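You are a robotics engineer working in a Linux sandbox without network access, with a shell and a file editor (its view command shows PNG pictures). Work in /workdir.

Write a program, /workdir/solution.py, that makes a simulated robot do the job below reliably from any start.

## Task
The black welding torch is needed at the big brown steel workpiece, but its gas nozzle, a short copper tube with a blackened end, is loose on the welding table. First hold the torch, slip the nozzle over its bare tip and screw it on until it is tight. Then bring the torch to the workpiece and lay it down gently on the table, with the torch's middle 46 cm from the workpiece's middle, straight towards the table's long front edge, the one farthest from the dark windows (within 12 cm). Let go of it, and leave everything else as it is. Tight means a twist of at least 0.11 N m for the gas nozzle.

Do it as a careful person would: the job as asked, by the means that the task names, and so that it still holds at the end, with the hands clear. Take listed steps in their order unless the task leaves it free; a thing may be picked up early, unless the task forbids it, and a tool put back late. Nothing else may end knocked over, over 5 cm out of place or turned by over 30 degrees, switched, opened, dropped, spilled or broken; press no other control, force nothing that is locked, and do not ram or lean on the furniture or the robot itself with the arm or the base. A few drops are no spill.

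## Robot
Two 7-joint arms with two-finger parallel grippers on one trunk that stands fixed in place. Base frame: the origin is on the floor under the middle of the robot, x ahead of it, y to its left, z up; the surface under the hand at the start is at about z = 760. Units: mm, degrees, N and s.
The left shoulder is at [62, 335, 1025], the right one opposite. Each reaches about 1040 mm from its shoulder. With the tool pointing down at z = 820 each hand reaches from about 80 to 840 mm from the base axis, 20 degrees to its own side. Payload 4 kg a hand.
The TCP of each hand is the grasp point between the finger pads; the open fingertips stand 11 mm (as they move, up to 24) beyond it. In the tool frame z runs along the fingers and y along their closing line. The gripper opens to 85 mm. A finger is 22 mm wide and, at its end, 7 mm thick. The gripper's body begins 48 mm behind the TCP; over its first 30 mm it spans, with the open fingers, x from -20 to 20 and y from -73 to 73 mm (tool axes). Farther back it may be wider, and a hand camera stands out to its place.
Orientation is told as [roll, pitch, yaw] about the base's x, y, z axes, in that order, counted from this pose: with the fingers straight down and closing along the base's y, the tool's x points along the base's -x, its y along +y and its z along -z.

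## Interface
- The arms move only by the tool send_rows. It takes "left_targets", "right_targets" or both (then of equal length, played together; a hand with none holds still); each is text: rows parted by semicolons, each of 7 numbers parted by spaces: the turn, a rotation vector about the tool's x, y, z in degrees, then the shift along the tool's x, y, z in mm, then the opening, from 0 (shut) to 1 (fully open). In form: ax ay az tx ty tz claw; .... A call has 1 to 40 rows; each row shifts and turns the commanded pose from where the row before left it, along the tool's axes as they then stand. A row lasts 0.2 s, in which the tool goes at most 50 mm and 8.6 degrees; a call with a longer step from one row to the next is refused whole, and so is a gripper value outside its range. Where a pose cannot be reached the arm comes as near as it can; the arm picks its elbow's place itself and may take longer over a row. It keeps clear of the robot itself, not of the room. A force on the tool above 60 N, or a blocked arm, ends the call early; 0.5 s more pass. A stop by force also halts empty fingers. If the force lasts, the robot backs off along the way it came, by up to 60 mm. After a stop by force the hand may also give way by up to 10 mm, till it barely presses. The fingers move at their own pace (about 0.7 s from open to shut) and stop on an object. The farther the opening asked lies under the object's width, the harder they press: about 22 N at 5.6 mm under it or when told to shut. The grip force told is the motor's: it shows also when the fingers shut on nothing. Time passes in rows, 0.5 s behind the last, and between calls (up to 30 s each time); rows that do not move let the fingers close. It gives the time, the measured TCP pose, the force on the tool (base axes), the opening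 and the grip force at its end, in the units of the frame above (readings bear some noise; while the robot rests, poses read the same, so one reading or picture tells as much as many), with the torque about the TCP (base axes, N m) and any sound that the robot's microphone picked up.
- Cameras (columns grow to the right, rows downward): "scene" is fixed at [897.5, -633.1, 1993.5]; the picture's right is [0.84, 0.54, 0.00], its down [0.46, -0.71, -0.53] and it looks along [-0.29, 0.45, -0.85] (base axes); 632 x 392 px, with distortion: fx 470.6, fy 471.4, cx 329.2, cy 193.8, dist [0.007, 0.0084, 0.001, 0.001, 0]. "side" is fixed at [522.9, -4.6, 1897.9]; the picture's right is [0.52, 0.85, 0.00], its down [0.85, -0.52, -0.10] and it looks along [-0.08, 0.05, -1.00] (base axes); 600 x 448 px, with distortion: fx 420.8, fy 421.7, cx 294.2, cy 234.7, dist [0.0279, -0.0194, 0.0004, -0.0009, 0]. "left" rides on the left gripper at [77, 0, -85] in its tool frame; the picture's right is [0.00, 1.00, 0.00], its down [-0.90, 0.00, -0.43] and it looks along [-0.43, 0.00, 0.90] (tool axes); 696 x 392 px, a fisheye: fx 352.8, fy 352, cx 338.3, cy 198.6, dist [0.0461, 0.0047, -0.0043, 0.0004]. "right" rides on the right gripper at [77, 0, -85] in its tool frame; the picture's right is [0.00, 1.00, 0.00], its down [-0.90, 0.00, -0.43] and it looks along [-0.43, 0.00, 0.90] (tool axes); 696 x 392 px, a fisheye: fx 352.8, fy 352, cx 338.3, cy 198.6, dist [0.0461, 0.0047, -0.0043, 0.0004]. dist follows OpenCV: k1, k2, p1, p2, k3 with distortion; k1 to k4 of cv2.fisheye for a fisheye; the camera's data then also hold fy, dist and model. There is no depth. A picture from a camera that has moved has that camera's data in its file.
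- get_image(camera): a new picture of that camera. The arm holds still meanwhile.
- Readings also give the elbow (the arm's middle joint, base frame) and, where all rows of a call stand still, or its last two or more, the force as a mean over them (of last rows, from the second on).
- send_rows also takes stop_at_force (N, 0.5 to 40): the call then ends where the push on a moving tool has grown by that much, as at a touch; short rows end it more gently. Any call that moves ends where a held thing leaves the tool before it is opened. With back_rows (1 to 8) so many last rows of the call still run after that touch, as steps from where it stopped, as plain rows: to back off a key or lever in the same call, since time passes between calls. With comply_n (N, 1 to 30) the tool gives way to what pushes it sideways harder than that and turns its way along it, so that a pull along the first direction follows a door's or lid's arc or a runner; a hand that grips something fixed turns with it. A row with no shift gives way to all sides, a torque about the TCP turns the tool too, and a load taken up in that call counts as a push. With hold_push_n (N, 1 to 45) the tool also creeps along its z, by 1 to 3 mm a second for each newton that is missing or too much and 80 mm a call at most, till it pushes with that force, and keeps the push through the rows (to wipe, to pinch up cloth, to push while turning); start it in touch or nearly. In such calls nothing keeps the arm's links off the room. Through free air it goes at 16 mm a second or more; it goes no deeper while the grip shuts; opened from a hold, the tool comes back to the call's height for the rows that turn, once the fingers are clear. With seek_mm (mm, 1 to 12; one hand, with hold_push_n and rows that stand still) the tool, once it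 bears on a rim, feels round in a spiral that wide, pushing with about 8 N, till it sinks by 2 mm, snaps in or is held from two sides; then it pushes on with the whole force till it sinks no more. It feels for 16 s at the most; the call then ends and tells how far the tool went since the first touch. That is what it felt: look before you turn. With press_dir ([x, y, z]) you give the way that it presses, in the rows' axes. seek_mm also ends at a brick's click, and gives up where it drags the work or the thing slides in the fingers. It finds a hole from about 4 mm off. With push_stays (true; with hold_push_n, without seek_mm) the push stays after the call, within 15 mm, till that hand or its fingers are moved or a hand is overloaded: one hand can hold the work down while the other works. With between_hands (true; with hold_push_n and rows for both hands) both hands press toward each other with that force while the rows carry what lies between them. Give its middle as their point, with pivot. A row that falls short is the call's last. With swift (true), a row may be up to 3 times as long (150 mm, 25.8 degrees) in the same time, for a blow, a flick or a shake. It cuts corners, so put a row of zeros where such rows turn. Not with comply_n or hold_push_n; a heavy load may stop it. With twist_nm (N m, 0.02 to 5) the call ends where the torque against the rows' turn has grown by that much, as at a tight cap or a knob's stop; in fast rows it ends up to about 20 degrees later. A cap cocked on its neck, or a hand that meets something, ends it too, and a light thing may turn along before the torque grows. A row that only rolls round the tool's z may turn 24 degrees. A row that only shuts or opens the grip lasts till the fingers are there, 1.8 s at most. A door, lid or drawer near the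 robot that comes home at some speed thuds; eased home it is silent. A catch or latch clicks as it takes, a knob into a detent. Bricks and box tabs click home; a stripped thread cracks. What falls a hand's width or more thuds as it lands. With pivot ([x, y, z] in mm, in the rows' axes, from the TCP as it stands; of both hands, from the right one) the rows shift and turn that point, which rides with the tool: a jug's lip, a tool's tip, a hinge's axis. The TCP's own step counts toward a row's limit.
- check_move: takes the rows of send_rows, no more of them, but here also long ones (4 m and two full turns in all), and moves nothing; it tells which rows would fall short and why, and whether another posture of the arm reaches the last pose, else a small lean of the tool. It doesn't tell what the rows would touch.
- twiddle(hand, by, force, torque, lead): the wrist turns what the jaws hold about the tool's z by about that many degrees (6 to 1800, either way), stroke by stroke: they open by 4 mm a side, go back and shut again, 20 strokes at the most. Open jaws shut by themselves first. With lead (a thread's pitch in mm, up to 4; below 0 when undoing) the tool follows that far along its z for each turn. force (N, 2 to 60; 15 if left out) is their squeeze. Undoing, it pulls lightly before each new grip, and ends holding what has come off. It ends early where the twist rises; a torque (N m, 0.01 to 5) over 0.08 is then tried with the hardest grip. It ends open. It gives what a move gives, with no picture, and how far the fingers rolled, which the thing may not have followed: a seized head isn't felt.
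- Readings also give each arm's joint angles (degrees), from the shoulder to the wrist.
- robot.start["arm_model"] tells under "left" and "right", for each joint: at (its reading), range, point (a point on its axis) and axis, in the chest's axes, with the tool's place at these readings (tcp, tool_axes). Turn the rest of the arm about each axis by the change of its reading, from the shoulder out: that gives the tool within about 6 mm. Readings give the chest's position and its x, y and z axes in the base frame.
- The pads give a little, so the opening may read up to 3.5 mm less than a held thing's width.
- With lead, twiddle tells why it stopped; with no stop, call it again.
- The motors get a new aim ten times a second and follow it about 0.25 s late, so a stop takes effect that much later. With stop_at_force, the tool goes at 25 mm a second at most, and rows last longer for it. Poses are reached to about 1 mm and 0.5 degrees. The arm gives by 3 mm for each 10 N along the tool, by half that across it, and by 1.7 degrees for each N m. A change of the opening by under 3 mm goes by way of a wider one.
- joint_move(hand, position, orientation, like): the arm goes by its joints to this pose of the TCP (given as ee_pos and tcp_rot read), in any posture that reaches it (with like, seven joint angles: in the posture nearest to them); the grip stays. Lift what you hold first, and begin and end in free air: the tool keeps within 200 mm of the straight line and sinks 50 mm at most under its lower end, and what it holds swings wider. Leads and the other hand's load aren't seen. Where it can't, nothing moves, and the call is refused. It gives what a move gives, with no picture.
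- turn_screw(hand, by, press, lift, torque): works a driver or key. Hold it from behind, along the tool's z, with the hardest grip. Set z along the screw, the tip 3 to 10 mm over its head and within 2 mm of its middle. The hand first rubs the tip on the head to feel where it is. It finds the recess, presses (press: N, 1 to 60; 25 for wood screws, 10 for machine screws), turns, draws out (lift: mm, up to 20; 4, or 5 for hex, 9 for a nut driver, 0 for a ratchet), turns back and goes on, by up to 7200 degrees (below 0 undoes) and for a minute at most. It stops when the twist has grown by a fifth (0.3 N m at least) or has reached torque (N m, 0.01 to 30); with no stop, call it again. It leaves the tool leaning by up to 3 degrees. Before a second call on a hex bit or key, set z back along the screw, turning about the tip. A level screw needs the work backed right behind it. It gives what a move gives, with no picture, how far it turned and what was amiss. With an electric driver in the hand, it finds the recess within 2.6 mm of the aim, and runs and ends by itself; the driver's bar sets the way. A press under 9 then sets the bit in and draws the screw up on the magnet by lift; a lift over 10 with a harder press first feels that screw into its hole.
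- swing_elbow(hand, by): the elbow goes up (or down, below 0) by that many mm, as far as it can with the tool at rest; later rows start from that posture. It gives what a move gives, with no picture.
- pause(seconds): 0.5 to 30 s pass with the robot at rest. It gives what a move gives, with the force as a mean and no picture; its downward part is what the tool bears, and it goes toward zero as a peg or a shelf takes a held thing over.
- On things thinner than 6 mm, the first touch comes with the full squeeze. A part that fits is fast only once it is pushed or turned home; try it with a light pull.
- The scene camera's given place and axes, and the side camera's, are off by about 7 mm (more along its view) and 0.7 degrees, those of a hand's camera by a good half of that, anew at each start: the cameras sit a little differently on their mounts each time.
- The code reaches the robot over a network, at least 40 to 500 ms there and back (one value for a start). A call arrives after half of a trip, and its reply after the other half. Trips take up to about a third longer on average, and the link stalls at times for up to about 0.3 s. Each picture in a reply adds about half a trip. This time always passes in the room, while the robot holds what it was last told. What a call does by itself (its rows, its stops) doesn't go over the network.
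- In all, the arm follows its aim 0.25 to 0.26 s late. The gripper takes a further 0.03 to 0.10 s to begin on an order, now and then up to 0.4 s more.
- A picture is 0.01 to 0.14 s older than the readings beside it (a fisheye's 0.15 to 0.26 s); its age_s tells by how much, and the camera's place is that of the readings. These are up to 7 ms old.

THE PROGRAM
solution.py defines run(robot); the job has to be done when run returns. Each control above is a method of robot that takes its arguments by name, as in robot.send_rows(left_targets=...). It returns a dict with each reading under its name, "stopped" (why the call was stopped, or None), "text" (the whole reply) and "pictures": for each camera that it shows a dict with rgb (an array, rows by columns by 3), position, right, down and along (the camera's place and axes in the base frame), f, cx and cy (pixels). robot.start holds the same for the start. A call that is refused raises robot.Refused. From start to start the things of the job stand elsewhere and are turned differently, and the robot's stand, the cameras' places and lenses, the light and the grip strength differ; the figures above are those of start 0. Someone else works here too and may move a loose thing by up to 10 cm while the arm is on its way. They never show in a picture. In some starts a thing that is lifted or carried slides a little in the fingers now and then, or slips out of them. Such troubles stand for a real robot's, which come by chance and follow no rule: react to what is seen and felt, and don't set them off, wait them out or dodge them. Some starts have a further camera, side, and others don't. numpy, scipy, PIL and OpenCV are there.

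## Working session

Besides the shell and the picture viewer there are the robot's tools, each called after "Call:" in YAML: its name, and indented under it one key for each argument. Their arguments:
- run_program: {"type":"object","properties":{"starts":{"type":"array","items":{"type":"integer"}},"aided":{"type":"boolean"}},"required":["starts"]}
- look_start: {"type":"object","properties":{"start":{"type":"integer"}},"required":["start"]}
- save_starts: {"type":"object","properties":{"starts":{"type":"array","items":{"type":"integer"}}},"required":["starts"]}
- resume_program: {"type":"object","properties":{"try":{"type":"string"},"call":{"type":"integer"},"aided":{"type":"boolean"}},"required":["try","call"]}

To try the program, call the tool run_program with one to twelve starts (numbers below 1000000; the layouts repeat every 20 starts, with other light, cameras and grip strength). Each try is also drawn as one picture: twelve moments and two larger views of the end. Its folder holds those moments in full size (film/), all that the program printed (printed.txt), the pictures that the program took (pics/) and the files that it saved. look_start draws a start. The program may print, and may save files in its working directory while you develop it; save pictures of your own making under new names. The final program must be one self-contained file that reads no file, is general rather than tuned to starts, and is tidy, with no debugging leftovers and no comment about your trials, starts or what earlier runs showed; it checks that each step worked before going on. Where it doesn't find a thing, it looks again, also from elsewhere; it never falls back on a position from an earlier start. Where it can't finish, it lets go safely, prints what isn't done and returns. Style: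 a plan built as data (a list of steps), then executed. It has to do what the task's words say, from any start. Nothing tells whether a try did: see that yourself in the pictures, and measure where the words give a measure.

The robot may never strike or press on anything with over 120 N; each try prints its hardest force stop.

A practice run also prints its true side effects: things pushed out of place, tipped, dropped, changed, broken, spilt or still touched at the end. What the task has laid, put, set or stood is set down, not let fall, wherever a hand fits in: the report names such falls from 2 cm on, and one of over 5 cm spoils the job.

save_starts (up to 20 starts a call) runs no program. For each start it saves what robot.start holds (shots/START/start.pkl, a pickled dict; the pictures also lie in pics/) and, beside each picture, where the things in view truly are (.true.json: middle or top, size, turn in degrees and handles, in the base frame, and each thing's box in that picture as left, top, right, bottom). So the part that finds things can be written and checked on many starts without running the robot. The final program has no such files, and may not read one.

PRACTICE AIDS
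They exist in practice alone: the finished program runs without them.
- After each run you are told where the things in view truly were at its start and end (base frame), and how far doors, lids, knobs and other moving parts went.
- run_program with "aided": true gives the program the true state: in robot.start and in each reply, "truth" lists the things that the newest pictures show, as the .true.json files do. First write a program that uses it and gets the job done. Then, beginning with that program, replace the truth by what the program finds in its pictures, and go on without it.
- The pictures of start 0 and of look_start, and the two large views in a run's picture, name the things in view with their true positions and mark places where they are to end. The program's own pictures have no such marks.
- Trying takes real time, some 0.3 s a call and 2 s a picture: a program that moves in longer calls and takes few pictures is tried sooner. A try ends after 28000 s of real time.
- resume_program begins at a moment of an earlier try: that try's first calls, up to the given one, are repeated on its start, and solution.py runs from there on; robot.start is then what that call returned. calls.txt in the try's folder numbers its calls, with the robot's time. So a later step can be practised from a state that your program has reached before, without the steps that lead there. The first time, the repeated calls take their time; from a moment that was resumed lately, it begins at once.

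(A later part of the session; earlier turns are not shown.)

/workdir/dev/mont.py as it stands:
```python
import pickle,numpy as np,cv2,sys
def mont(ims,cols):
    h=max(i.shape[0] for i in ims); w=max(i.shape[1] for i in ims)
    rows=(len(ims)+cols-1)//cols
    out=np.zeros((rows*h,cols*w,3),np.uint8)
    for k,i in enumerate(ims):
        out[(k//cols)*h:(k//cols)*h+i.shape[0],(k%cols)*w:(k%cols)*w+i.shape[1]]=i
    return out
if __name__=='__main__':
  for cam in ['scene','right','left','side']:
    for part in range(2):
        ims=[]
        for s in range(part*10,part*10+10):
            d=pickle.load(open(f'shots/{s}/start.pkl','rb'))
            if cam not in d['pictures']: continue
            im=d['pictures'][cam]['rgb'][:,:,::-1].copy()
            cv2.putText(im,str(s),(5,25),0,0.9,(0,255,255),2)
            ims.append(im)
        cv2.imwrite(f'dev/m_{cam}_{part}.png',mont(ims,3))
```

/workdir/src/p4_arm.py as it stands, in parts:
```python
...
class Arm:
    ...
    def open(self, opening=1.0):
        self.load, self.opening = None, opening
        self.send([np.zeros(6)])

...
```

```bash
cd /workdir && cut -c1-330 runs/014_start5/log.txt; python3 -c "
import pickle,numpy as np,cv2,sys
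sys.path.insert(0,'dev')
from mont import mont
S=pickle.load(open('runs/014_start5/shots.pkl','rb'))['shots']
cv2.imwrite('dev/a.png',mont([s['pic']['rgb'] for s in S],2)[:,:,::-1])
"
```

```text
1 2.7 send_rows left p[598.3, 300.8, 1100.2] r[-0.1, -34.7, -0.2] F[-0.3, 0.4, -0.1] T[0.0, -0.02, 0.04] w85.2,85.4 J[-9.4, 9.0, -15.9, 97.2, 8.4, 39.7, 169.9] E[122.5, 346.5, 1441.9] []
2 3.9 pause left p[598.0, 300.6, 1100.0] r[-0.2, -35.0, -0.1] F[-0.03, 0.24, -0.05] T[-0.01, 0.01, 0.0] w85.2,85.4 J[-9.3, 8.9, -15.8, 97.6, 8.6, 39.3, 169.6] E[120.7, 343.3, 1441.2] []
3 3.9 get_image left p[598.0, 300.6, 1100.0] r[-0.2, -35.0, -0.1] F[-0.03, 0.24, -0.05] T[-0.01, 0.01, 0.0] w85.2,85.4 J[-9.3, 8.9, -15.8, 97.6, 8.6, 39.3, 169.6] E[120.7, 343.3, 1441.2] []
4 5.7 send_rows left p[561.0, 329.7, 1000.1] r[-0.1, -35.0, 9.8] F[-0.03, 0.24, -0.05] T[-0.03, 0.01, 0.02] w85.2,85.4 J[-1.3, 10.4, -7.4, 115.8, 27.4, 22.1, 142.1] E[137.5, 336.7, 1440.4] []
5 6.9 pause left p[561.2, 329.9, 999.7] r[0.0, -34.9, 9.7] F[-0.1, -0.12, -0.23] T[0.0, 0.02, 0.04] w85.2,85.4 J[-1.3, 10.5, -7.4, 115.7, 27.4, 22.3, 142.1] E[137.5, 336.7, 1440.4] []
6 6.9 get_image left p[561.2, 329.9, 999.7] r[0.0, -34.9, 9.7] F[-0.1, -0.12, -0.23] T[0.0, 0.02, 0.04] w85.2,85.4 J[-1.3, 10.5, -7.4, 115.7, 27.4, 22.3, 142.1] E[137.5, 336.7, 1440.4] []
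7 12.9 joint_move left p[470.2, 129.8, 990.1] r[0.0, 0.0, 90.1] F[-0.1, -0.12, -0.23] T[0.01, -0.01, -0.03] w85.2,85.4 J[3.1, 26.9, -34.7, 87.3, 15.9, 70.7, 49.7] E[250.8, 326.3, 1403.6] []
8 14.1 pause left p[470.2, 129.8, 990.0] r[0.0, 0.0, 90.1] F[-0.1, -0.04, -0.08] T[0.0, 0.02, -0.03] w85.2,85.4 J[3.1, 26.9, -34.7, 87.4, 15.9, 70.7, 49.7] E[250.8, 326.3, 1403.6] []
9 14.1 get_image left p[470.2, 129.8, 990.0] r[0.0, 0.0, 90.1] F[-0.1, -0.04, -0.08] T[0.0, 0.02, -0.03] w85.2,85.4 J[3.1, 26.9, -34.7, 87.4, 15.9, 70.7, 49.7] E[250.8, 326.3, 1403.6] []
10 22.3 joint_move left p[588.8, 18.0, 879.8] r[0.1, -0.2, 179.8] F[-0.1, -0.04, -0.08] T[-0.03, -0.05, 0.0] w85.2,85.4 J[19.7, 52.0, -24.8, 60.2, 20.1, 71.8, -41.9] E[371.4, 226.3, 1286.6] []
11 23.4 pause left p[589.6, 18.0, 880.3] r[0.1, -0.2, -179.8] F[-0.01, -0.22, -0.19] T[0.0, 0.0, -0.01] w85.2,85.4 J[19.8, 52.0, -24.7, 59.9, 20.0, 71.9, -42.2] E[376.6, 222.7, 1287.2] []
12 23.4 get_image left p[589.6, 18.0, 880.3] r[0.1, -0.2, -179.8] F[-0.01, -0.22, -0.19] T[0.0, 0.0, -0.01] w85.2,85.4 J[19.8, 52.0, -24.7, 59.9, 20.0, 71.9, -42.2] E[376.6, 222.7, 1287.2] []
13 28.2 send_rows left p[552.1, 19.2, 857.8] r[-0.1, -0.2, 90.3] F[-0.01, -0.22, -0.19] T[0.0, -0.01, -0.04] w85.2,85.4 J[12.0, 54.0, -43.7, 70.5, 36.9, 69.3, 33.5] E[392.8, 267.0, 1275.4] []
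14 29.4 pause left p[552.1, 18.8, 857.9] r[-0.1, -0.2, 90.4] F[-0.16, -0.22, -0.08] T[0.01, 0.01, 0.03] w85.2,85.4 J[12.1, 54.0, -43.6, 70.5, 36.8, 69.3, 33.3] E[388.9, 266.9, 1278.4] []
15 29.4 get_image left p[552.1, 18.8, 857.9] r[-0.1, -0.2, 90.4] F[-0.16, -0.22, -0.08] T[0.01, 0.01, 0.03] w85.2,85.4 J[12.1, 54.0, -43.6, 70.5, 36.8, 69.3, 33.3] E[388.9, 266.9, 1278.4] []
16 34.2 send_rows left p[551.4, 20.0, 800.8] r[0.0, -0.2, 90.4] F[-0.16, -0.22, -0.08] T[-0.01, -0.02, 0.02] w59.3,85.4 J[12.2, 58.2, -42.2, 73.7, 40.1, 63.0, 30.9] E[410.0, 262.9, 1250.3] []
17 35.7 send_rows left p[551.4, 20.0, 801.3] r[-0.1, -0.2, 90.0] F[-0.05, 0.13, 0.35] T[0.0, 0.0, 0.0] w22.8,85.4 J[12.1, 58.2, -42.3, 73.8, 40.2, 63.0, 31.3] E[410.0, 262.9, 1250.3] []
18 36.9 pause left p[551.4, 20.0, 801.3] r[-0.1, -0.2, 90.0] F[-0.15, -0.22, 0.52] T[0.0, -0.04, -0.03] w22.8,85.4 J[12.1, 58.2, -42.3, 73.8, 40.2, 63.0, 31.3] E[410.0, 262.9, 1250.3] []
19 36.9 get_image left p[551.4, 20.0, 801.3] r[-0.1, -0.2, 90.0] F[-0.15, -0.22, 0.52] T[0.0, -0.04, -0.03] w22.8,85.4 J[12.1, 58.2, -42.3, 73.8, 40.2, 63.0, 31.3] E[410.0, 262.9, 1250.3] []
20 39.1 send_rows left p[549.3, 20.5, 921.0] r[-0.3, 0.0, 90.0] F[-0.15, -0.22, 0.52] T[-0.03, 0.05, 0.03] w0.1,85.4 J[11.4, 50.1, -46.6, 66.6, 35.1, 76.7, 35.3] E[376.1, 274.3, 1299.6] []
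```

View /workdir/dev/a.png

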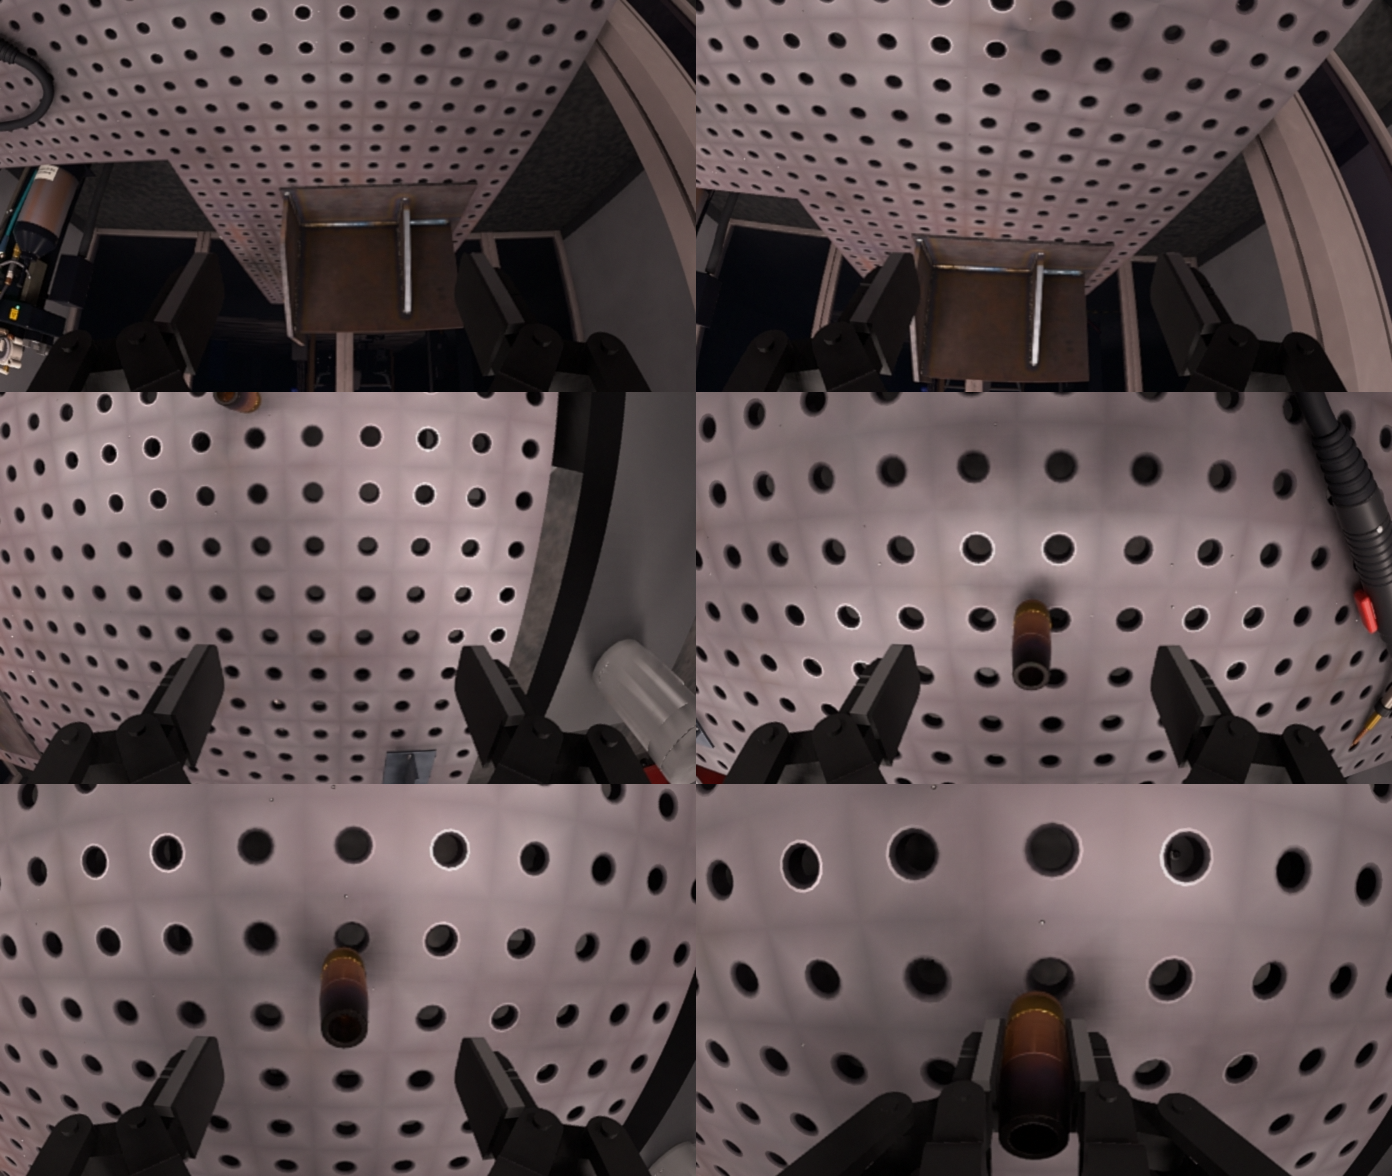

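View /workdir/runs/014_start5/film.png

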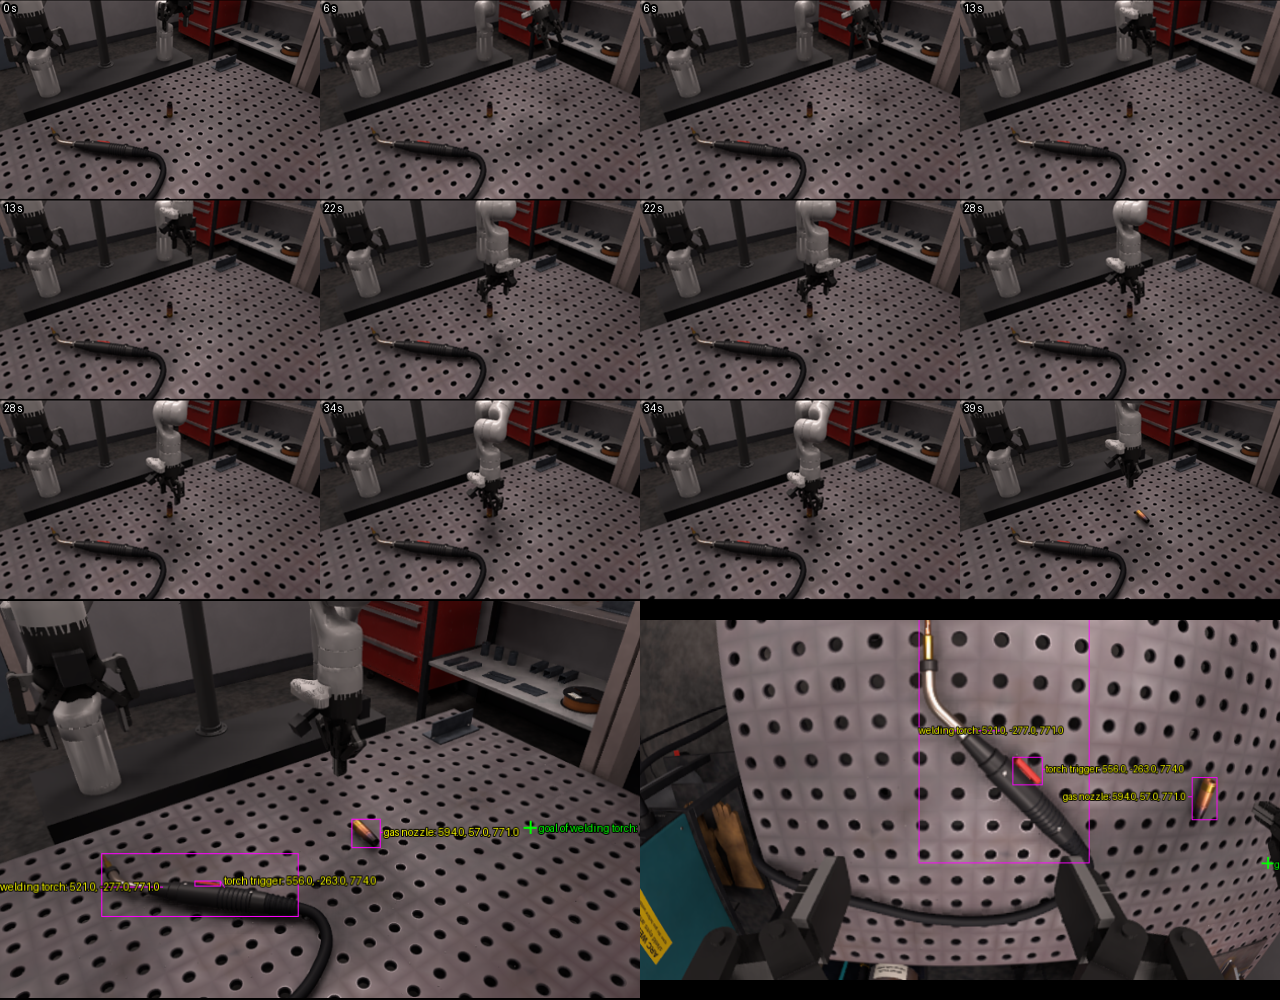

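Call:
run_program:
  starts: [0,1,2]
  aided: true

```text
start 0: the program ran to its end; ended at 269 s after 117 calls; force stops 0; side effects: none; picture: runs/015_start0/film.png
truly, at the start (base frame, mm): welding torch middle [471.0, -327.0, 771.0], turned -90.0 degrees; welding table top [686.0, -72.0, 760.0], turned -90.0 degrees; torch trigger middle [506.0, -313.0, 774.0], slid to -0.0 (shut 0.0, open 4.0); gas nozzle middle [500.0, -30.0, 793.0], turned -90.0 degrees
truly, at the end (base frame, mm): welding torch middle [641.0, 360.0, 774.0], turned 169.0 degrees; welding table top [686.0, -72.0, 760.0], turned -90.0 degrees; torch trigger middle [647.0, 323.0, 776.0], slid to -0.0 (shut 0.0, open 4.0); gas nozzle middle [558.0, 515.0, 772.0], turned -14.0 degrees; tee joint test piece middle [320.0, 470.0, 785.0], turned -90.0 degrees
truly, parts that move: torch trigger slides from 0 (shut) to 4 (open) mm: -0 at the start, -0 to -0 on the way, -0 at the end
h in right [16.25  0.13  4.77] ex [-1.   -0.03  0.03] ey [ 0.   -0.98  0.19]
   # pic 71 183.2 left G [[621.0, -271.0, 996.0]] mid [582.0, -176.0, 999.0] noz [472.0, -39.0, 997.0] 85 torch in right [16.25  0.13  4.77] ex [-1.   -0.02  0.04] ey [ 0.   -0.98  0.2 ]
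Step: pass the torch to the left hand
   # call 71 clock 183.2
carried [  0.64 -10.73 -13.25] [-0.11  0.02  0.44]
   # pic 76 194.7 right G [[588.0, 6.0, 989.0]] mid [569.0, 107.0, 996.0] noz [490.0, 261.0, 1025.0] 94 torch in right [16.93  0.77  9.62] ex [-0.98 -0.06 -0.2 ] ey [-0.04 -0.96  0.28]
low [ 0.52 -1.53 -9.46] [-0.01  0.24 -0.2 ]
down [ 1.87  0.2  -0.56] [ 0.17 -0.08 -0.25]
   # pic 84 209.1 right G [[589.0, 13.0, 779.0]] mid [565.0, 113.0, 774.0] noz [475.0, 263.0, 772.0] 95
torch at [589.4  14.4 778.8], bearing 126.5
Step: lay the torch down at the workpiece
   # call 85 clock 214.8
   # pic 88 220.5 left G [[589.0, 13.0, 779.0]] mid [565.0, 113.0, 774.0] noz [475.0, 263.0, 772.0] 95
torch at [589.5  13.9 778.9], bearing 126.5
   # pic 91 225.4 left G [[589.0, 13.0, 779.0]] mid [565.0, 113.0, 774.0] noz [475.0, 263.0, 772.0] 95
torch at [589.9  12.7 778.9], bearing 126.3
lift [  0.31  -4.65 -10.11] [-0.04  0.11  0.13]
   # pic 97 237.1 left G [[588.0, 12.0, 815.0]] mid [564.0, 111.0, 802.0] noz [476.0, 262.0, 787.0] 99 torch in left [19.3  -0.18  3.2 ] ex [-1.   -0.02  0.07] ey [ 0.01 -0.99  0.16]
lift [  0.12  -5.66 -10.62] [-0.01 -0.01  0.15]
   # pic 101 242.3 left G [[586.0, 9.0, 857.0]] mid [563.0, 108.0, 845.0] noz [476.0, 259.0, 830.0] 99 torch in left [18.62  0.36  3.34] ex [-1.   -0.03  0.06] ey [ 0.01 -0.99  0.16]
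lift [  0.64  -7.31 -11.6 ] [ 0.02 -0.05  0.27]
   # pic 105 247.8 left G [[587.0, 7.0, 898.0]] mid [565.0, 107.0, 890.0] noz [479.0, 260.0, 887.0] 98 torch in left [19.59  0.42  4.33] ex [-1.   -0.04  0.  ] ey [ 0.   -0.98  0.2 ]
carried [ -0.53  -8.27 -11.45] [-0.06 -0.01  0.51]
   # pic 109 254.7 left G [[659.0, 265.0, 903.0]] mid [640.0, 366.0, 898.0] noz [562.0, 522.0, 901.0] 98 torch in left [22.34  2.64  6.79] ex [-0.99 -0.14 -0.05] ey [ 0.1  -0.96  0.25]
low [ -0.21  -6.99 -10.2 ] [-0.02  0.1   0.34]
down [ 0.34 -5.68 -6.14] [ 0.07 -0.11  0.43]
   # pic 117 268.4 left G [[661.0, 260.0, 779.0]] mid [641.0, 360.0, 774.0] noz [558.0, 515.0, 772.0] 95
torch at [662.  260.  778.9], bearing 123.8
   # calib left [-2.2  -0.69  2.87 -0.19 -0.02 -0.57] [596.87 105.46  -0.04 760.35]
   # calib right [-5.44  2.71  0.19  0.04 -0.18  0.07] [596.82 105.78  -0.07 760.32]

start 1: the program ran to its end; ended at 237 s after 117 calls; force stops 0; side effects: none; picture: runs/015_start1/film.png
truly, at the start (base frame, mm): welding torch middle [521.0, -277.0, 771.0], turned -90.0 degrees; welding table top [736.0, -22.0, 760.0], turned -90.0 degrees; torch trigger middle [556.0, -263.0, 774.0], slid to -0.0 (shut 0.0, open 4.0); gas nozzle middle [550.0, 20.0, 793.0], turned -90.0 degrees
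truly, at the end (base frame, mm): welding torch middle [683.0, 410.0, 774.0], turned 174.0 degrees; welding table top [736.0, -22.0, 760.0], turned -90.0 degrees; torch trigger middle [693.0, 374.0, 776.0], slid to -0.0 (shut 0.0, open 4.0); gas nozzle middle [588.0, 558.0, 772.0], turned -7.0 degrees; tee joint test piece middle [370.0, 520.0, 785.0], turned -90.0 degrees
truly, parts that move: torch trigger slides from 0 (shut) to 4 (open) mm: -0 at the start, -0 to -0 on the way, -0 at the end
rch to the left hand
   # call 71 clock 163.2
carried [  0.64  -3.75 -11.48] [ 0.08 -0.03 -0.03]
   # pic 76 173.5 right G [[592.0, 12.0, 988.0]] mid [571.0, 112.0, 982.0] noz [487.0, 266.0, 980.0] 97 torch in right [16.1  -0.31  9.33] ex [-1.   -0.03 -0.01] ey [-0.   -0.98  0.18]
low [ 1.1   0.22 -7.45] [ 0.17 -0.21 -0.34]
   # 79 179.7 send_rows right ["stopped in row 9 (right hand): the force on the tool changed by as much as was asked; the commanded pose now lies on the row's line, as far along as the tool got"]
down [ 0.11 -0.66 -4.36] [ 0.14 -0.41 -0.52]
   # pic 84 184.4 right G [[590.0, 13.0, 779.0]] mid [567.0, 113.0, 774.0] noz [480.0, 265.0, 772.0] 95
torch at [590.1  13.1 778.7], bearing 125.5
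Step: lay the torch down at the workpiece
   # call 85 clock 189.7
   # pic 88 194.9 left G [[590.0, 13.0, 779.0]] mid [567.0, 113.0, 774.0] noz [480.0, 265.0, 772.0] 95
torch at [590.   13.  778.9], bearing 125.5
   # pic 91 199.1 left G [[590.0, 13.0, 779.0]] mid [567.0, 113.0, 774.0] noz [480.0, 265.0, 772.0] 95 torch in left [17.91 -0.33 45.07] ex [-1.   -0.03  0.01] ey [ 0.   -0.99  0.12]
torch at [590.6  12.4 778.9], bearing 125.1
lift [  0.55  -2.41 -10.07] [ 0.06  0.13 -0.12]
   # pic 97 209.3 left G [[589.0, 12.0, 820.0]] mid [566.0, 111.0, 805.0] noz [480.0, 262.0, 786.0] 101 torch in left [18.63  0.36  2.73] ex [-1.   -0.02  0.09] ey [ 0.   -0.99  0.17]
lift [  0.55  -2.74 -10.28] [-0.    0.06 -0.04]
   # pic 101 213.7 left G [[592.0, 14.0, 862.0]] mid [569.0, 113.0, 846.0] noz [483.0, 264.0, 828.0] 101 torch in left [18.54 -0.23  1.9 ] ex [-0.99 -0.02  0.1 ] ey [ 0.   -0.99  0.17]
lift [  0.64  -3.53 -10.82] [ 0.06  0.   -0.06]
   # pic 105 218.0 left G [[591.0, 12.0, 901.0]] mid [569.0, 111.0, 886.0] noz [482.0, 262.0, 867.0] 100 torch in left [18.48  0.19  2.27] ex [-1.   -0.02  0.09] ey [ 0.01 -0.99  0.17]
carried [ -1.    -7.35 -11.43] [-0.05 -0.04  0.59]
   # pic 109 224.6 left G [[709.0, 315.0, 906.0]] mid [682.0, 414.0, 900.0] noz [589.0, 562.0, 901.0] 98 torch in left [18.94  0.8   4.74] ex [-1.   -0.05 -0.03] ey [ 0.01 -0.97  0.23]
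low [ -0.63  -4.83 -10.03] [-0.06  0.17  0.31]
down [-0.31 -4.78 -6.01] [ 0.05 -0.17  0.25]
   # pic 117 236.8 left G [[711.0, 312.0, 779.0]] mid [683.0, 410.0, 774.0] noz [588.0, 558.0, 772.0] 95
torch at [712.6 311.7 778.8], bearing 128.5
   # calib left [-1.56  2.08 -4.69  0.3  -0.82  0.27] [494.62 104.9   -0.04 760.33]
   # calib right [-1.45  2.58 -7.71 -0.28  0.05  0.25] [494.9  105.2   -0.04 760.25]

start 2: the program ran to its end; ended at 75 s after 32 calls; force stops 0; side effects: torch/cap is still touched; picture: runs/015_start2/film.png
truly, at the start (base frame, mm): welding torch middle [521.0, -327.0, 771.0], turned -90.0 degrees; welding table top [736.0, -72.0, 760.0], turned -90.0 degrees; gas nozzle middle [550.0, -30.0, 793.0], turned -90.0 degrees; torch trigger middle [556.0, -313.0, 774.0], slid to -0.0 (shut 0.0, open 4.0)
truly, at the end (base frame, mm): welding torch middle [510.0, -307.0, 770.0], turned -94.0 degrees; welding table top [736.0, -72.0, 760.0], turned -90.0 degrees; gas nozzle middle [467.0, 185.0, 1017.0], turned 6.0 degrees; torch trigger middle [546.0, -295.0, 774.0], slid to -0.0 (shut 0.0, open 4.0); tee joint test piece middle [370.0, 470.0, 785.0], turned -90.0 degrees
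truly, parts that move: torch trigger slides from 0 (shut) to 4 (open) mm: -0 at the start, -0 to -0 on the way, -0 at the end
Step: find the workpiece
   # call 0 clock 0.0
   # pic 3 4.3 left G [[615.0, -287.0, 779.0]] mid [521.0, -327.0, 771.0] noz [550.0, -30.0, 793.0] 0
   # pic 6 7.9 left G [[615.0, -287.0, 779.0]] mid [521.0, -327.0, 771.0] noz [550.0, -30.0, 793.0] 0
   # pic 9 15.5 left G [[615.0, -287.0, 779.0]] mid [521.0, -327.0, 771.0] noz [550.0, -30.0, 793.0] 0
Step: take the nozzle
   # call 9 clock 15.5
   # pic 12 26.3 left G [[615.0, -287.0, 779.0]] mid [521.0, -327.0, 771.0] noz [550.0, -30.0, 793.0] 0
   # pic 15 32.7 left G [[615.0, -287.0, 779.0]] mid [521.0, -327.0, 771.0] noz [550.0, -30.0, 793.0] 0
nozzle at [550.  -30.5 760.1]
   # pic 19 40.6 left G [[615.0, -287.0, 779.0]] mid [521.0, -327.0, 771.0] noz [549.0, -30.0, 793.0] 0 noz in left [-1.11 -0.29  8.6 ]
   # pic 22 44.7 left G [[615.0, -287.0, 779.0]] mid [521.0, -327.0, 771.0] noz [550.0, -31.0, 911.0] 0 noz in left [-1.01 -0.4   9.  ]
Step: hold the torch
   # call 23 clock 52.1
   # pic 26 60.5 right G [[615.0, -287.0, 779.0]] mid [521.0, -327.0, 771.0] noz [467.0, 185.0, 1017.0] 92 noz in left [-3.96  0.15  8.2 ]
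torch at [ 616.2 -286.6  778.9], bearing -134.8
   # pic 29 65.4 right G [[615.0, -287.0, 779.0]] mid [521.0, -327.0, 771.0] noz [467.0, 185.0, 1017.0] 92 noz in left [-3.96  0.15  8.1 ] torch in right [19.46 -1.03 44.87] ex [-1.   -0.02  0.01] ey [ 0.   -0.98  0.2 ]
torch at [ 616.5 -285.5  778.9], bearing -135.0
   # 32 74.8 send_rows right ['stopped in row 8 (right hand): the held thing left the tool; the commanded pose is now the measured one']
Trouble: the right hand lost what it held
   # calib left [-3.14 -1.36  0.16 -0.19 -0.06  0.12] [596.32  54.71  -0.1  760.12]
   # calib right [ 6.82  2.2  -6.7  -0.39  0.31 -0.1 ] [596.23  54.94  -0.07 760.36]
```

```bash
cd /workdir && sed -n '/hold the torch/,/pass the torch/p' runs/015_start0/printed.txt | cut -c1-260; echo; sed -n '/slip the nozzle/,/pass the torch/p' runs/015_start1/printed.txt | cut -c1-260 | grep -v "# pic"; echo; sed -n '23,75p' runs/015_start0/log.txt | grep -v "get_image\|pause" | sed 's/F\[.*J/J/' | cut -c1-200
```

```text
Step: hold the torch
   # call 23 clock 50.9
   # pic 26 59.4 right G [[565.0, -287.0, 779.0]] mid [471.0, -327.0, 771.0] noz [470.0, 185.0, 1020.0] 90 noz in left [-0.25 -0.14  8.5 ]
torch at [ 566.4 -286.7  778.8], bearing -134.6
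   # pic 29 63.7 right G [[565.0, -287.0, 779.0]] mid [471.0, -327.0, 771.0] noz [470.0, 185.0, 1020.0] 90 noz in left [-0.25 -0.14  8.4 ] torch in right [17.39  0.49 44.33] ex [-1.   -0.02  0.  ] ey [-0.   -0.98  0.2 ]
torch at [ 566.5 -285.6  778.8], bearing -135.0
load [ 0.32 -1.22 -9.46]
Step: slip the nozzle over the tip
   # call 34 clock 78.8
expected Part(origin=array([ 467.66,  -77.84, 1000.09]), axis=array([-0.02,  0.99,  0.11]))
   # pic 37 82.2 left G [[621.0, -270.0, 996.0]] mid [581.0, -176.0, 1001.0] noz [464.0, 93.0, 1018.0] 84 noz in left [-0.45 -0.56  8.53] torch in right [15.7  -0.12  4.72] ex [-1.   -0.02  0.01] ey [ 0.   -0.98  0.19]
   # pic 40 87.8 left G [[621.0, -270.0, 996.0]] mid [581.0, -176.0, 1001.0] noz [464.0, 94.0, 1019.0] 84 noz in left [ 0.03 -0.15  7.96] torch in right [15.63 -0.19  4.75] ex [-1.   -0.02  0.01] ey [ 0.   -0.98  0.19]
tip Part(origin=array([470.36, -74.57, 999.12]), axis=array([-0.02,  1.  ,  0.08]))
   # pic 43 93.5 left G [[621.0, -270.0, 996.0]] mid [581.0, -176.0, 1001.0] noz [468.0, 68.0, 1012.0] 85 noz in left [-0.59 -0.1   8.7 ] torch in right [15.63 -0.19  4.75] ex [-1.   -0.02  0.01] ey [ 0.   -0.98  0.19]
tip Part(origin=array([470.48, -73.92, 998.83]), axis=array([-0.01,  1.  ,  0.09]))
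   # pic 46 98.6 left G [[621.0, -270.0, 996.0]] mid [581.0, -176.0, 1001.0] noz [469.0, 68.0, 1011.0] 85 noz in left [-0.29  0.24  8.46] torch in right [15.63 -0.19  4.75] ex [-1.   -0.02  0.01] ey [ 0.   -0.98  0.19]
tip Part(origin=array([470.32, -74.46, 998.87]), axis=array([-0.01,  1.  ,  0.08]))
peck [ 0.  0. -0.] 32.0 -0.07 [ 0.  31.4  3. ]
peck [ 0.  0. -0.] 30.5 0.27 [ 0.  29.8  2.9]
peck [ 0.  0. -0.] 29.0 -0.22 [-0.7 29.2  2.6]
peck [ 0.  0. -0.] 27.5 -0.01 [-0.6 27.2  2.9]
peck [ 0.  0. -0.] 26.0 -0.05 [-0.6 25.7  2.2]
seat 5.0 -0.62 [ 0.27 -0.63 -1.22]
seat 3.8 0.51 [-0.5   0.53 -1.62]
seat 2.6 2.12 [-1.32  2.15 -1.75]
start -190 [-1.22  2.15 -1.67] [-0.    0.01  0.02]
start -90 [-0.44  0.84 -1.3 ] [ 0.23 -0.12  0.05]
pull -3.6645943824973877
back -1.8146373301357595
Step: screw the nozzle tight
   # call 63 clock 136.2
   # 64 176.3 twiddle left ['fingers rolled: 339.0', 'strokes: 4', 'stopped: the twist at the wrist rose to the torque asked for']
turned 539.0 the twist at the wrist rose to the torque asked for
   # pic 66 177.5 left G [[621.0, -271.0, 996.0]] mid [582.0, -176.0, 1000.0] noz [472.0, -39.0, 997.0] 85 noz in left [ 3.94 -0.98  8.44] torch in right [16.25  0.13  4.77] ex [-1.   -0.03  0.03] ey [ 0.   -0.98  0.19]
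   # pic 71 183.2 left G [[621.0, -271.0, 996.0]] mid [582.0, -176.0, 999.0] noz [472.0, -39.0, 997.0] 85 torch in right [16.25  0.13  4.77] ex [-1.   -0.02  0.04] ey [ 0.   -0.98  0.2 ]
Step: pass the torch to the left hand

Step: slip the nozzle over the tip
   # call 34 clock 69.8
expected Part(origin=array([469.91, -79.19, 999.2 ]), axis=array([-0.01,  0.99,  0.1 ]))
tip Part(origin=array([470.92, -76.01, 999.55]), axis=array([-0.01,  1.  ,  0.09]))
tip Part(origin=array([471.21, -75.13, 999.26]), axis=array([-0.  ,  1.  ,  0.09]))
tip Part(origin=array([471.1 , -75.7 , 999.33]), axis=array([-0.  ,  1.  ,  0.08]))
peck [ 0.  0. -0.] 32.0 -0.42 [-0.4 31.7  2.1]
peck [ 0.  0. -0.] 30.5 -0.18 [ 1.1 30.   2.8]
peck [ 0.  0. -0.] 29.0 -0.29 [ 0.1 28.8  1.5]
peck [ 0.  0. -0.] 27.5 -0.24 [-0.5 27.6  2.4]
peck [ 0.  0. -0.] 26.0 -0.33 [ 0.  25.   2.8]
seat 5.0 -0.27 [-0.49  0.01 -1.08]
seat 3.8 0.81 [-0.94  1.1  -1.21]
seat 2.6 2.41 [-1.47  2.69 -1.02]
start -190 [-0.44  1.85 -2.62] [-0.1   0.24  0.03]
start -90 [ 0.14  0.57 -2.09] [ 0.08  0.01 -0.  ]
pull -4.361567073942243
back -4.571115253927699
Step: screw the nozzle tight
   # call 63 clock 118.4
   # 64 157.4 twiddle left ['fingers rolled: 315.0', 'strokes: 5', 'stopped: the twist at the wrist rose to the torque asked for']
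turned 515.0 the twist at the wrist rose to the torque asked for
Step: pass the torch to the left hand

23 50.9 joint_move left p[470.2, 193.7, 1020.3] r[89.8, 44.9, 179.7] J[-27.7, 48.5, -7.0, 106.8, -66.8, 95.0, 110.0] E[332.1, 480.3, 1303.7] []
24 58.1 joint_move right p[549.8, -299.6, 928.6] r[0.0, -0.2, -134.3] J[-28.0, 43.0, -56.8, 86.3, 37.2, 71.2, 11.7] E[303.7, -471.3, 1336.3] []
27 62.4 send_rows right p[552.5, -298.7, 823.3] r[-0.1, 0.0, -134.3] J[-25.4, 50.8, -50.6, 93.2, 44.7, 58.2, 6.0] E[350.6, -474.7, 1294.4] []
30 68.6 send_rows right p[553.2, -297.9, 782.8] r[-0.1, 0.0, -134.8] J[-23.6, 54.0, -47.1, 94.6, 47.5, 53.4, 3.5] E[366.9, -473.0, 1277.0] []
31 70.1 send_rows right p[553.4, -298.1, 783.3] r[0.0, 0.1, -135.1] J[-23.6, 53.9, -47.0, 94.7, 47.4, 53.3, 3.1] E[366.6, -471.5, 1278.1] []
32 72.9 send_rows right p[553.3, -301.3, 999.8] r[-0.3, -0.4, -136.0] J[-27.6, 39.1, -58.2, 77.3, 32.6, 81.6, 14.6] E[287.6, -459.2, 1354.7] []
33 77.4 send_rows right p[607.8, -260.1, 1000.3] r[-20.4, 0.4, 135.8] J[-27.0, 31.3, -42.2, 85.3, 10.3, 54.0, -56.7] E[248.2, -433.1, 1386.1] []
35 81.0 send_rows left p[463.7, 101.4, 1019.6] r[81.5, 44.9, 175.4] J[-17.6, 42.0, -8.8, 114.9, -76.4, 83.0, 111.0] E[324.3, 419.9, 1338.7] []
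38 86.5 send_rows left p[463.8, 101.9, 1020.0] r[81.2, -44.4, -172.5] J[-13.7, 41.3, -3.2, 114.8, -77.4, 86.4, 21.4] E[326.4, 399.1, 1341.0] []
41 92.2 send_rows left p[467.3, 76.6, 1011.8] r[-83.6, -45.1, -3.5] J[-7.7, 43.7, 0.3, 114.9, -82.0, 88.6, -65.9] E[346.6, 375.9, 1327.6] []
44 97.3 send_rows left p[468.9, 76.2, 1012.2] r[-85.0, 19.7, 2.4] J[-5.3, 43.6, 3.7, 114.5, -82.5, 90.6, -131.2] E[347.6, 362.2, 1329.3] []
47 102.0 send_rows left p[469.6, 47.7, 1010.1] r[-85.0, 19.8, 2.4] J[-2.4, 43.8, 2.1, 114.9, -85.9, 88.1, -131.0] E[349.3, 347.0, 1326.6] []
49 107.9 send_rows left p[470.4, 0.2, 1005.2] r[-85.1, 19.7, 2.4] J[2.5, 44.7, -0.5, 114.7, -91.6, 84.1, -130.5] E[356.4, 323.6, 1322.9] []
50 108.9 send_rows left p[469.7, -0.0, 1004.7] r[-85.1, 19.8, 2.4] J[2.5, 44.7, -0.6, 114.8, -91.7, 84.0, -130.4] E[354.4, 321.6, 1325.1] []
51 110.5 send_rows left p[469.7, -2.2, 1005.1] r[-85.3, 20.2, 2.3] J[2.7, 44.8, -0.8, 114.8, -91.9, 84.0, -130.7] E[359.9, 322.0, 1323.1] []
52 112.1 send_rows left p[469.7, -3.8, 1005.0] r[-85.3, 20.2, 2.3] J[2.8, 44.9, -0.8, 114.8, -92.1, 83.9, -130.7] E[356.1, 319.9, 1323.7] []
53 113.7 send_rows left p[469.0, -4.4, 1004.9] r[-85.0, 19.8, 2.4] J[3.0, 44.6, -0.8, 114.9, -92.2, 83.6, -130.3] E[352.7, 320.1, 1326.6] []
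54 115.3 send_rows left p[469.1, -6.4, 1005.2] r[-85.0, 19.8, 2.4] J[3.2, 44.6, -0.9, 114.9, -92.4, 83.4, -130.4] E[354.2, 318.0, 1327.2] []
55 117.0 send_rows left p[469.1, -7.9, 1004.5] r[-85.0, 19.8, 2.4] J[3.3, 44.7, -1.0, 114.9, -92.6, 83.3, -130.3] E[357.9, 316.2, 1323.5] []
56 119.4 send_rows left p[469.5, -27.1, 1002.2] r[-85.0, 19.8, 2.4] J[6.1, 45.1, -0.8, 114.4, -95.1, 82.5, -130.2] E[357.3, 304.1, 1322.8] []
57 121.0 send_rows left p[469.3, -29.0, 1001.9] r[-84.8, 20.2, 2.4] J[6.3, 45.0, -0.9, 114.3, -95.1, 82.1, -130.9] E[354.5, 305.7, 1323.1] []
58 123.4 send_rows left p[469.1, -30.2, 1003.1] r[-84.7, 20.2, 2.4] J[6.5, 44.8, -1.0, 114.3, -95.3, 82.0, -131.1] E[354.6, 304.5, 1321.4] []
59 125.0 send_rows left p[468.6, -31.1, 1002.5] r[-84.8, 20.0, 2.5] J[6.5, 44.9, -1.1, 114.5, -95.6, 81.9, -130.6] E[354.0, 304.3, 1321.8] []
60 128.9 send_rows left p[469.7, -30.9, 1002.5] r[-66.4, -78.7, -22.4] J[8.3, 45.2, 1.6, 114.3, -96.2, 84.1, -30.9] E[355.8, 290.9, 1318.4] []
61 132.9 send_rows left p[469.9, -30.9, 1002.4] r[84.9, 0.0, -179.4] J[11.6, 44.9, 6.3, 114.2, -96.9, 86.6, 68.5] E[352.9, 275.6, 1322.1] []
62 134.5 send_rows left p[470.4, -28.7, 1003.6] r[84.9, 0.1, -179.4] J[11.4, 44.7, 6.4, 114.2, -96.6, 86.7, 68.4] E[350.5, 278.2, 1324.1] []
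63 136.2 send_rows left p[470.0, -30.0, 1002.3] r[84.9, 0.0, -179.4] J[11.5, 44.8, 6.3, 114.3, -96.8, 86.6, 68.5] E[352.2, 273.3, 1320.8] []
64 176.3 twiddle left p[469.9, -30.9, 1001.2] r[82.8, -44.3, -175.1] J[1.9, 45.7, -7.5, 113.2, -92.9, 77.7, 24.5] E[361.7, 323.0, 1320.0] ['fingers rolled: 339.0', 'strokes: 4', 'stopped: the twist at
67 179.2 send_rows left p[470.1, -31.1, 1001.0] r[82.8, -44.3, -175.1] J[2.0, 45.7, -7.5, 113.2, -92.9, 77.7, 24.4] E[359.4, 323.5, 1321.1] []
68 180.6 send_rows left p[467.7, 77.6, 1009.9] r[82.7, -44.3, -174.9] J[-9.9, 43.9, -2.8, 113.8, -80.0, 86.4, 23.1] E[344.9, 385.9, 1327.5] []
69 182.0 send_rows left p[467.5, 77.7, 1009.5] r[82.8, -44.3, -175.0] J[-9.9, 44.0, -2.8, 113.7, -79.9, 86.5, 23.1] E[346.8, 386.1, 1327.7] []
72 188.9 joint_move left p[440.6, 410.2, 1120.4] r[0.1, 0.2, 110.0] J[-25.1, 11.0, -16.2, 81.0, 2.8, 88.5, 79.1] E[132.0, 367.8, 1437.0] []
73 192.1 send_rows right p[578.7, 20.7, 998.8] r[0.4, 0.6, 124.4] J[26.3, 50.3, -25.7, 40.5, 20.0, 92.4, -98.3] E[352.1, -192.6, 1294.3] []
```

View /workdir/runs/015_start0/film.png

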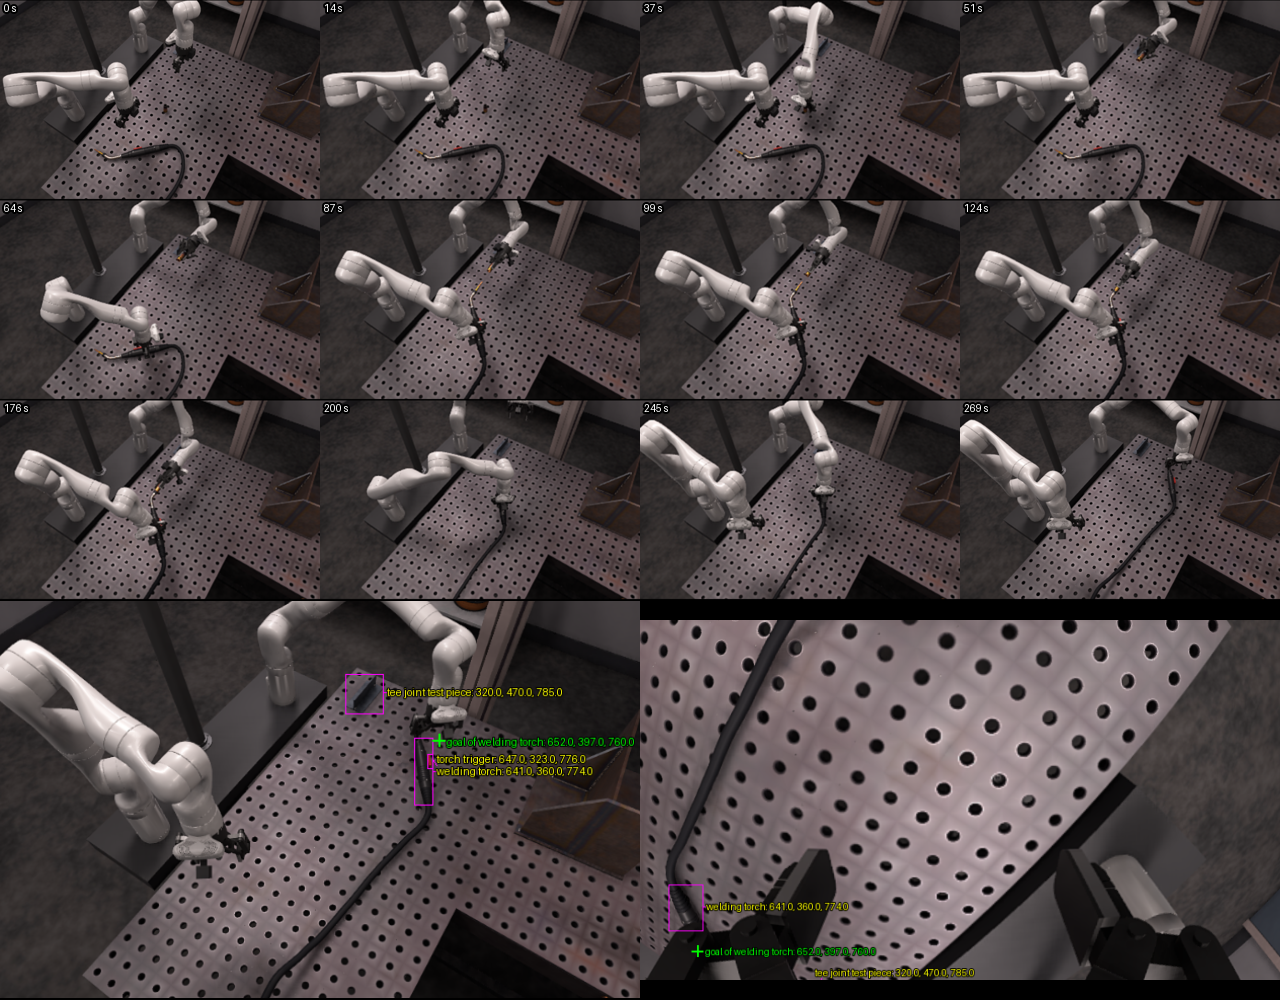

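```bash
cd /workdir && python3 -c "
import pickle,numpy as np,cv2,sys
sys.path.insert(0,'dev')
from mont import mont
ims=[];full=[]
for r in ('015_start0','015_start1'):
    S={s['n']:s for s in pickle.load(open(f'runs/{r}/shots.pkl','rb'))['shots']}
    for n in (19,22,37,40,43,46):
        im=S[n]['pic']['rgb']; im=(255*(im/255.)**0.6).astype(np.uint8)
        ims.append(cv2.resize(im[90:392,270:410],None,fx=2.2,fy=2.2,interpolation=cv2.INTER_CUBIC))
cv2.imwrite('dev/a.png',mont(ims,6)[:,:,::-1])
"
```

```text
(no output)
```

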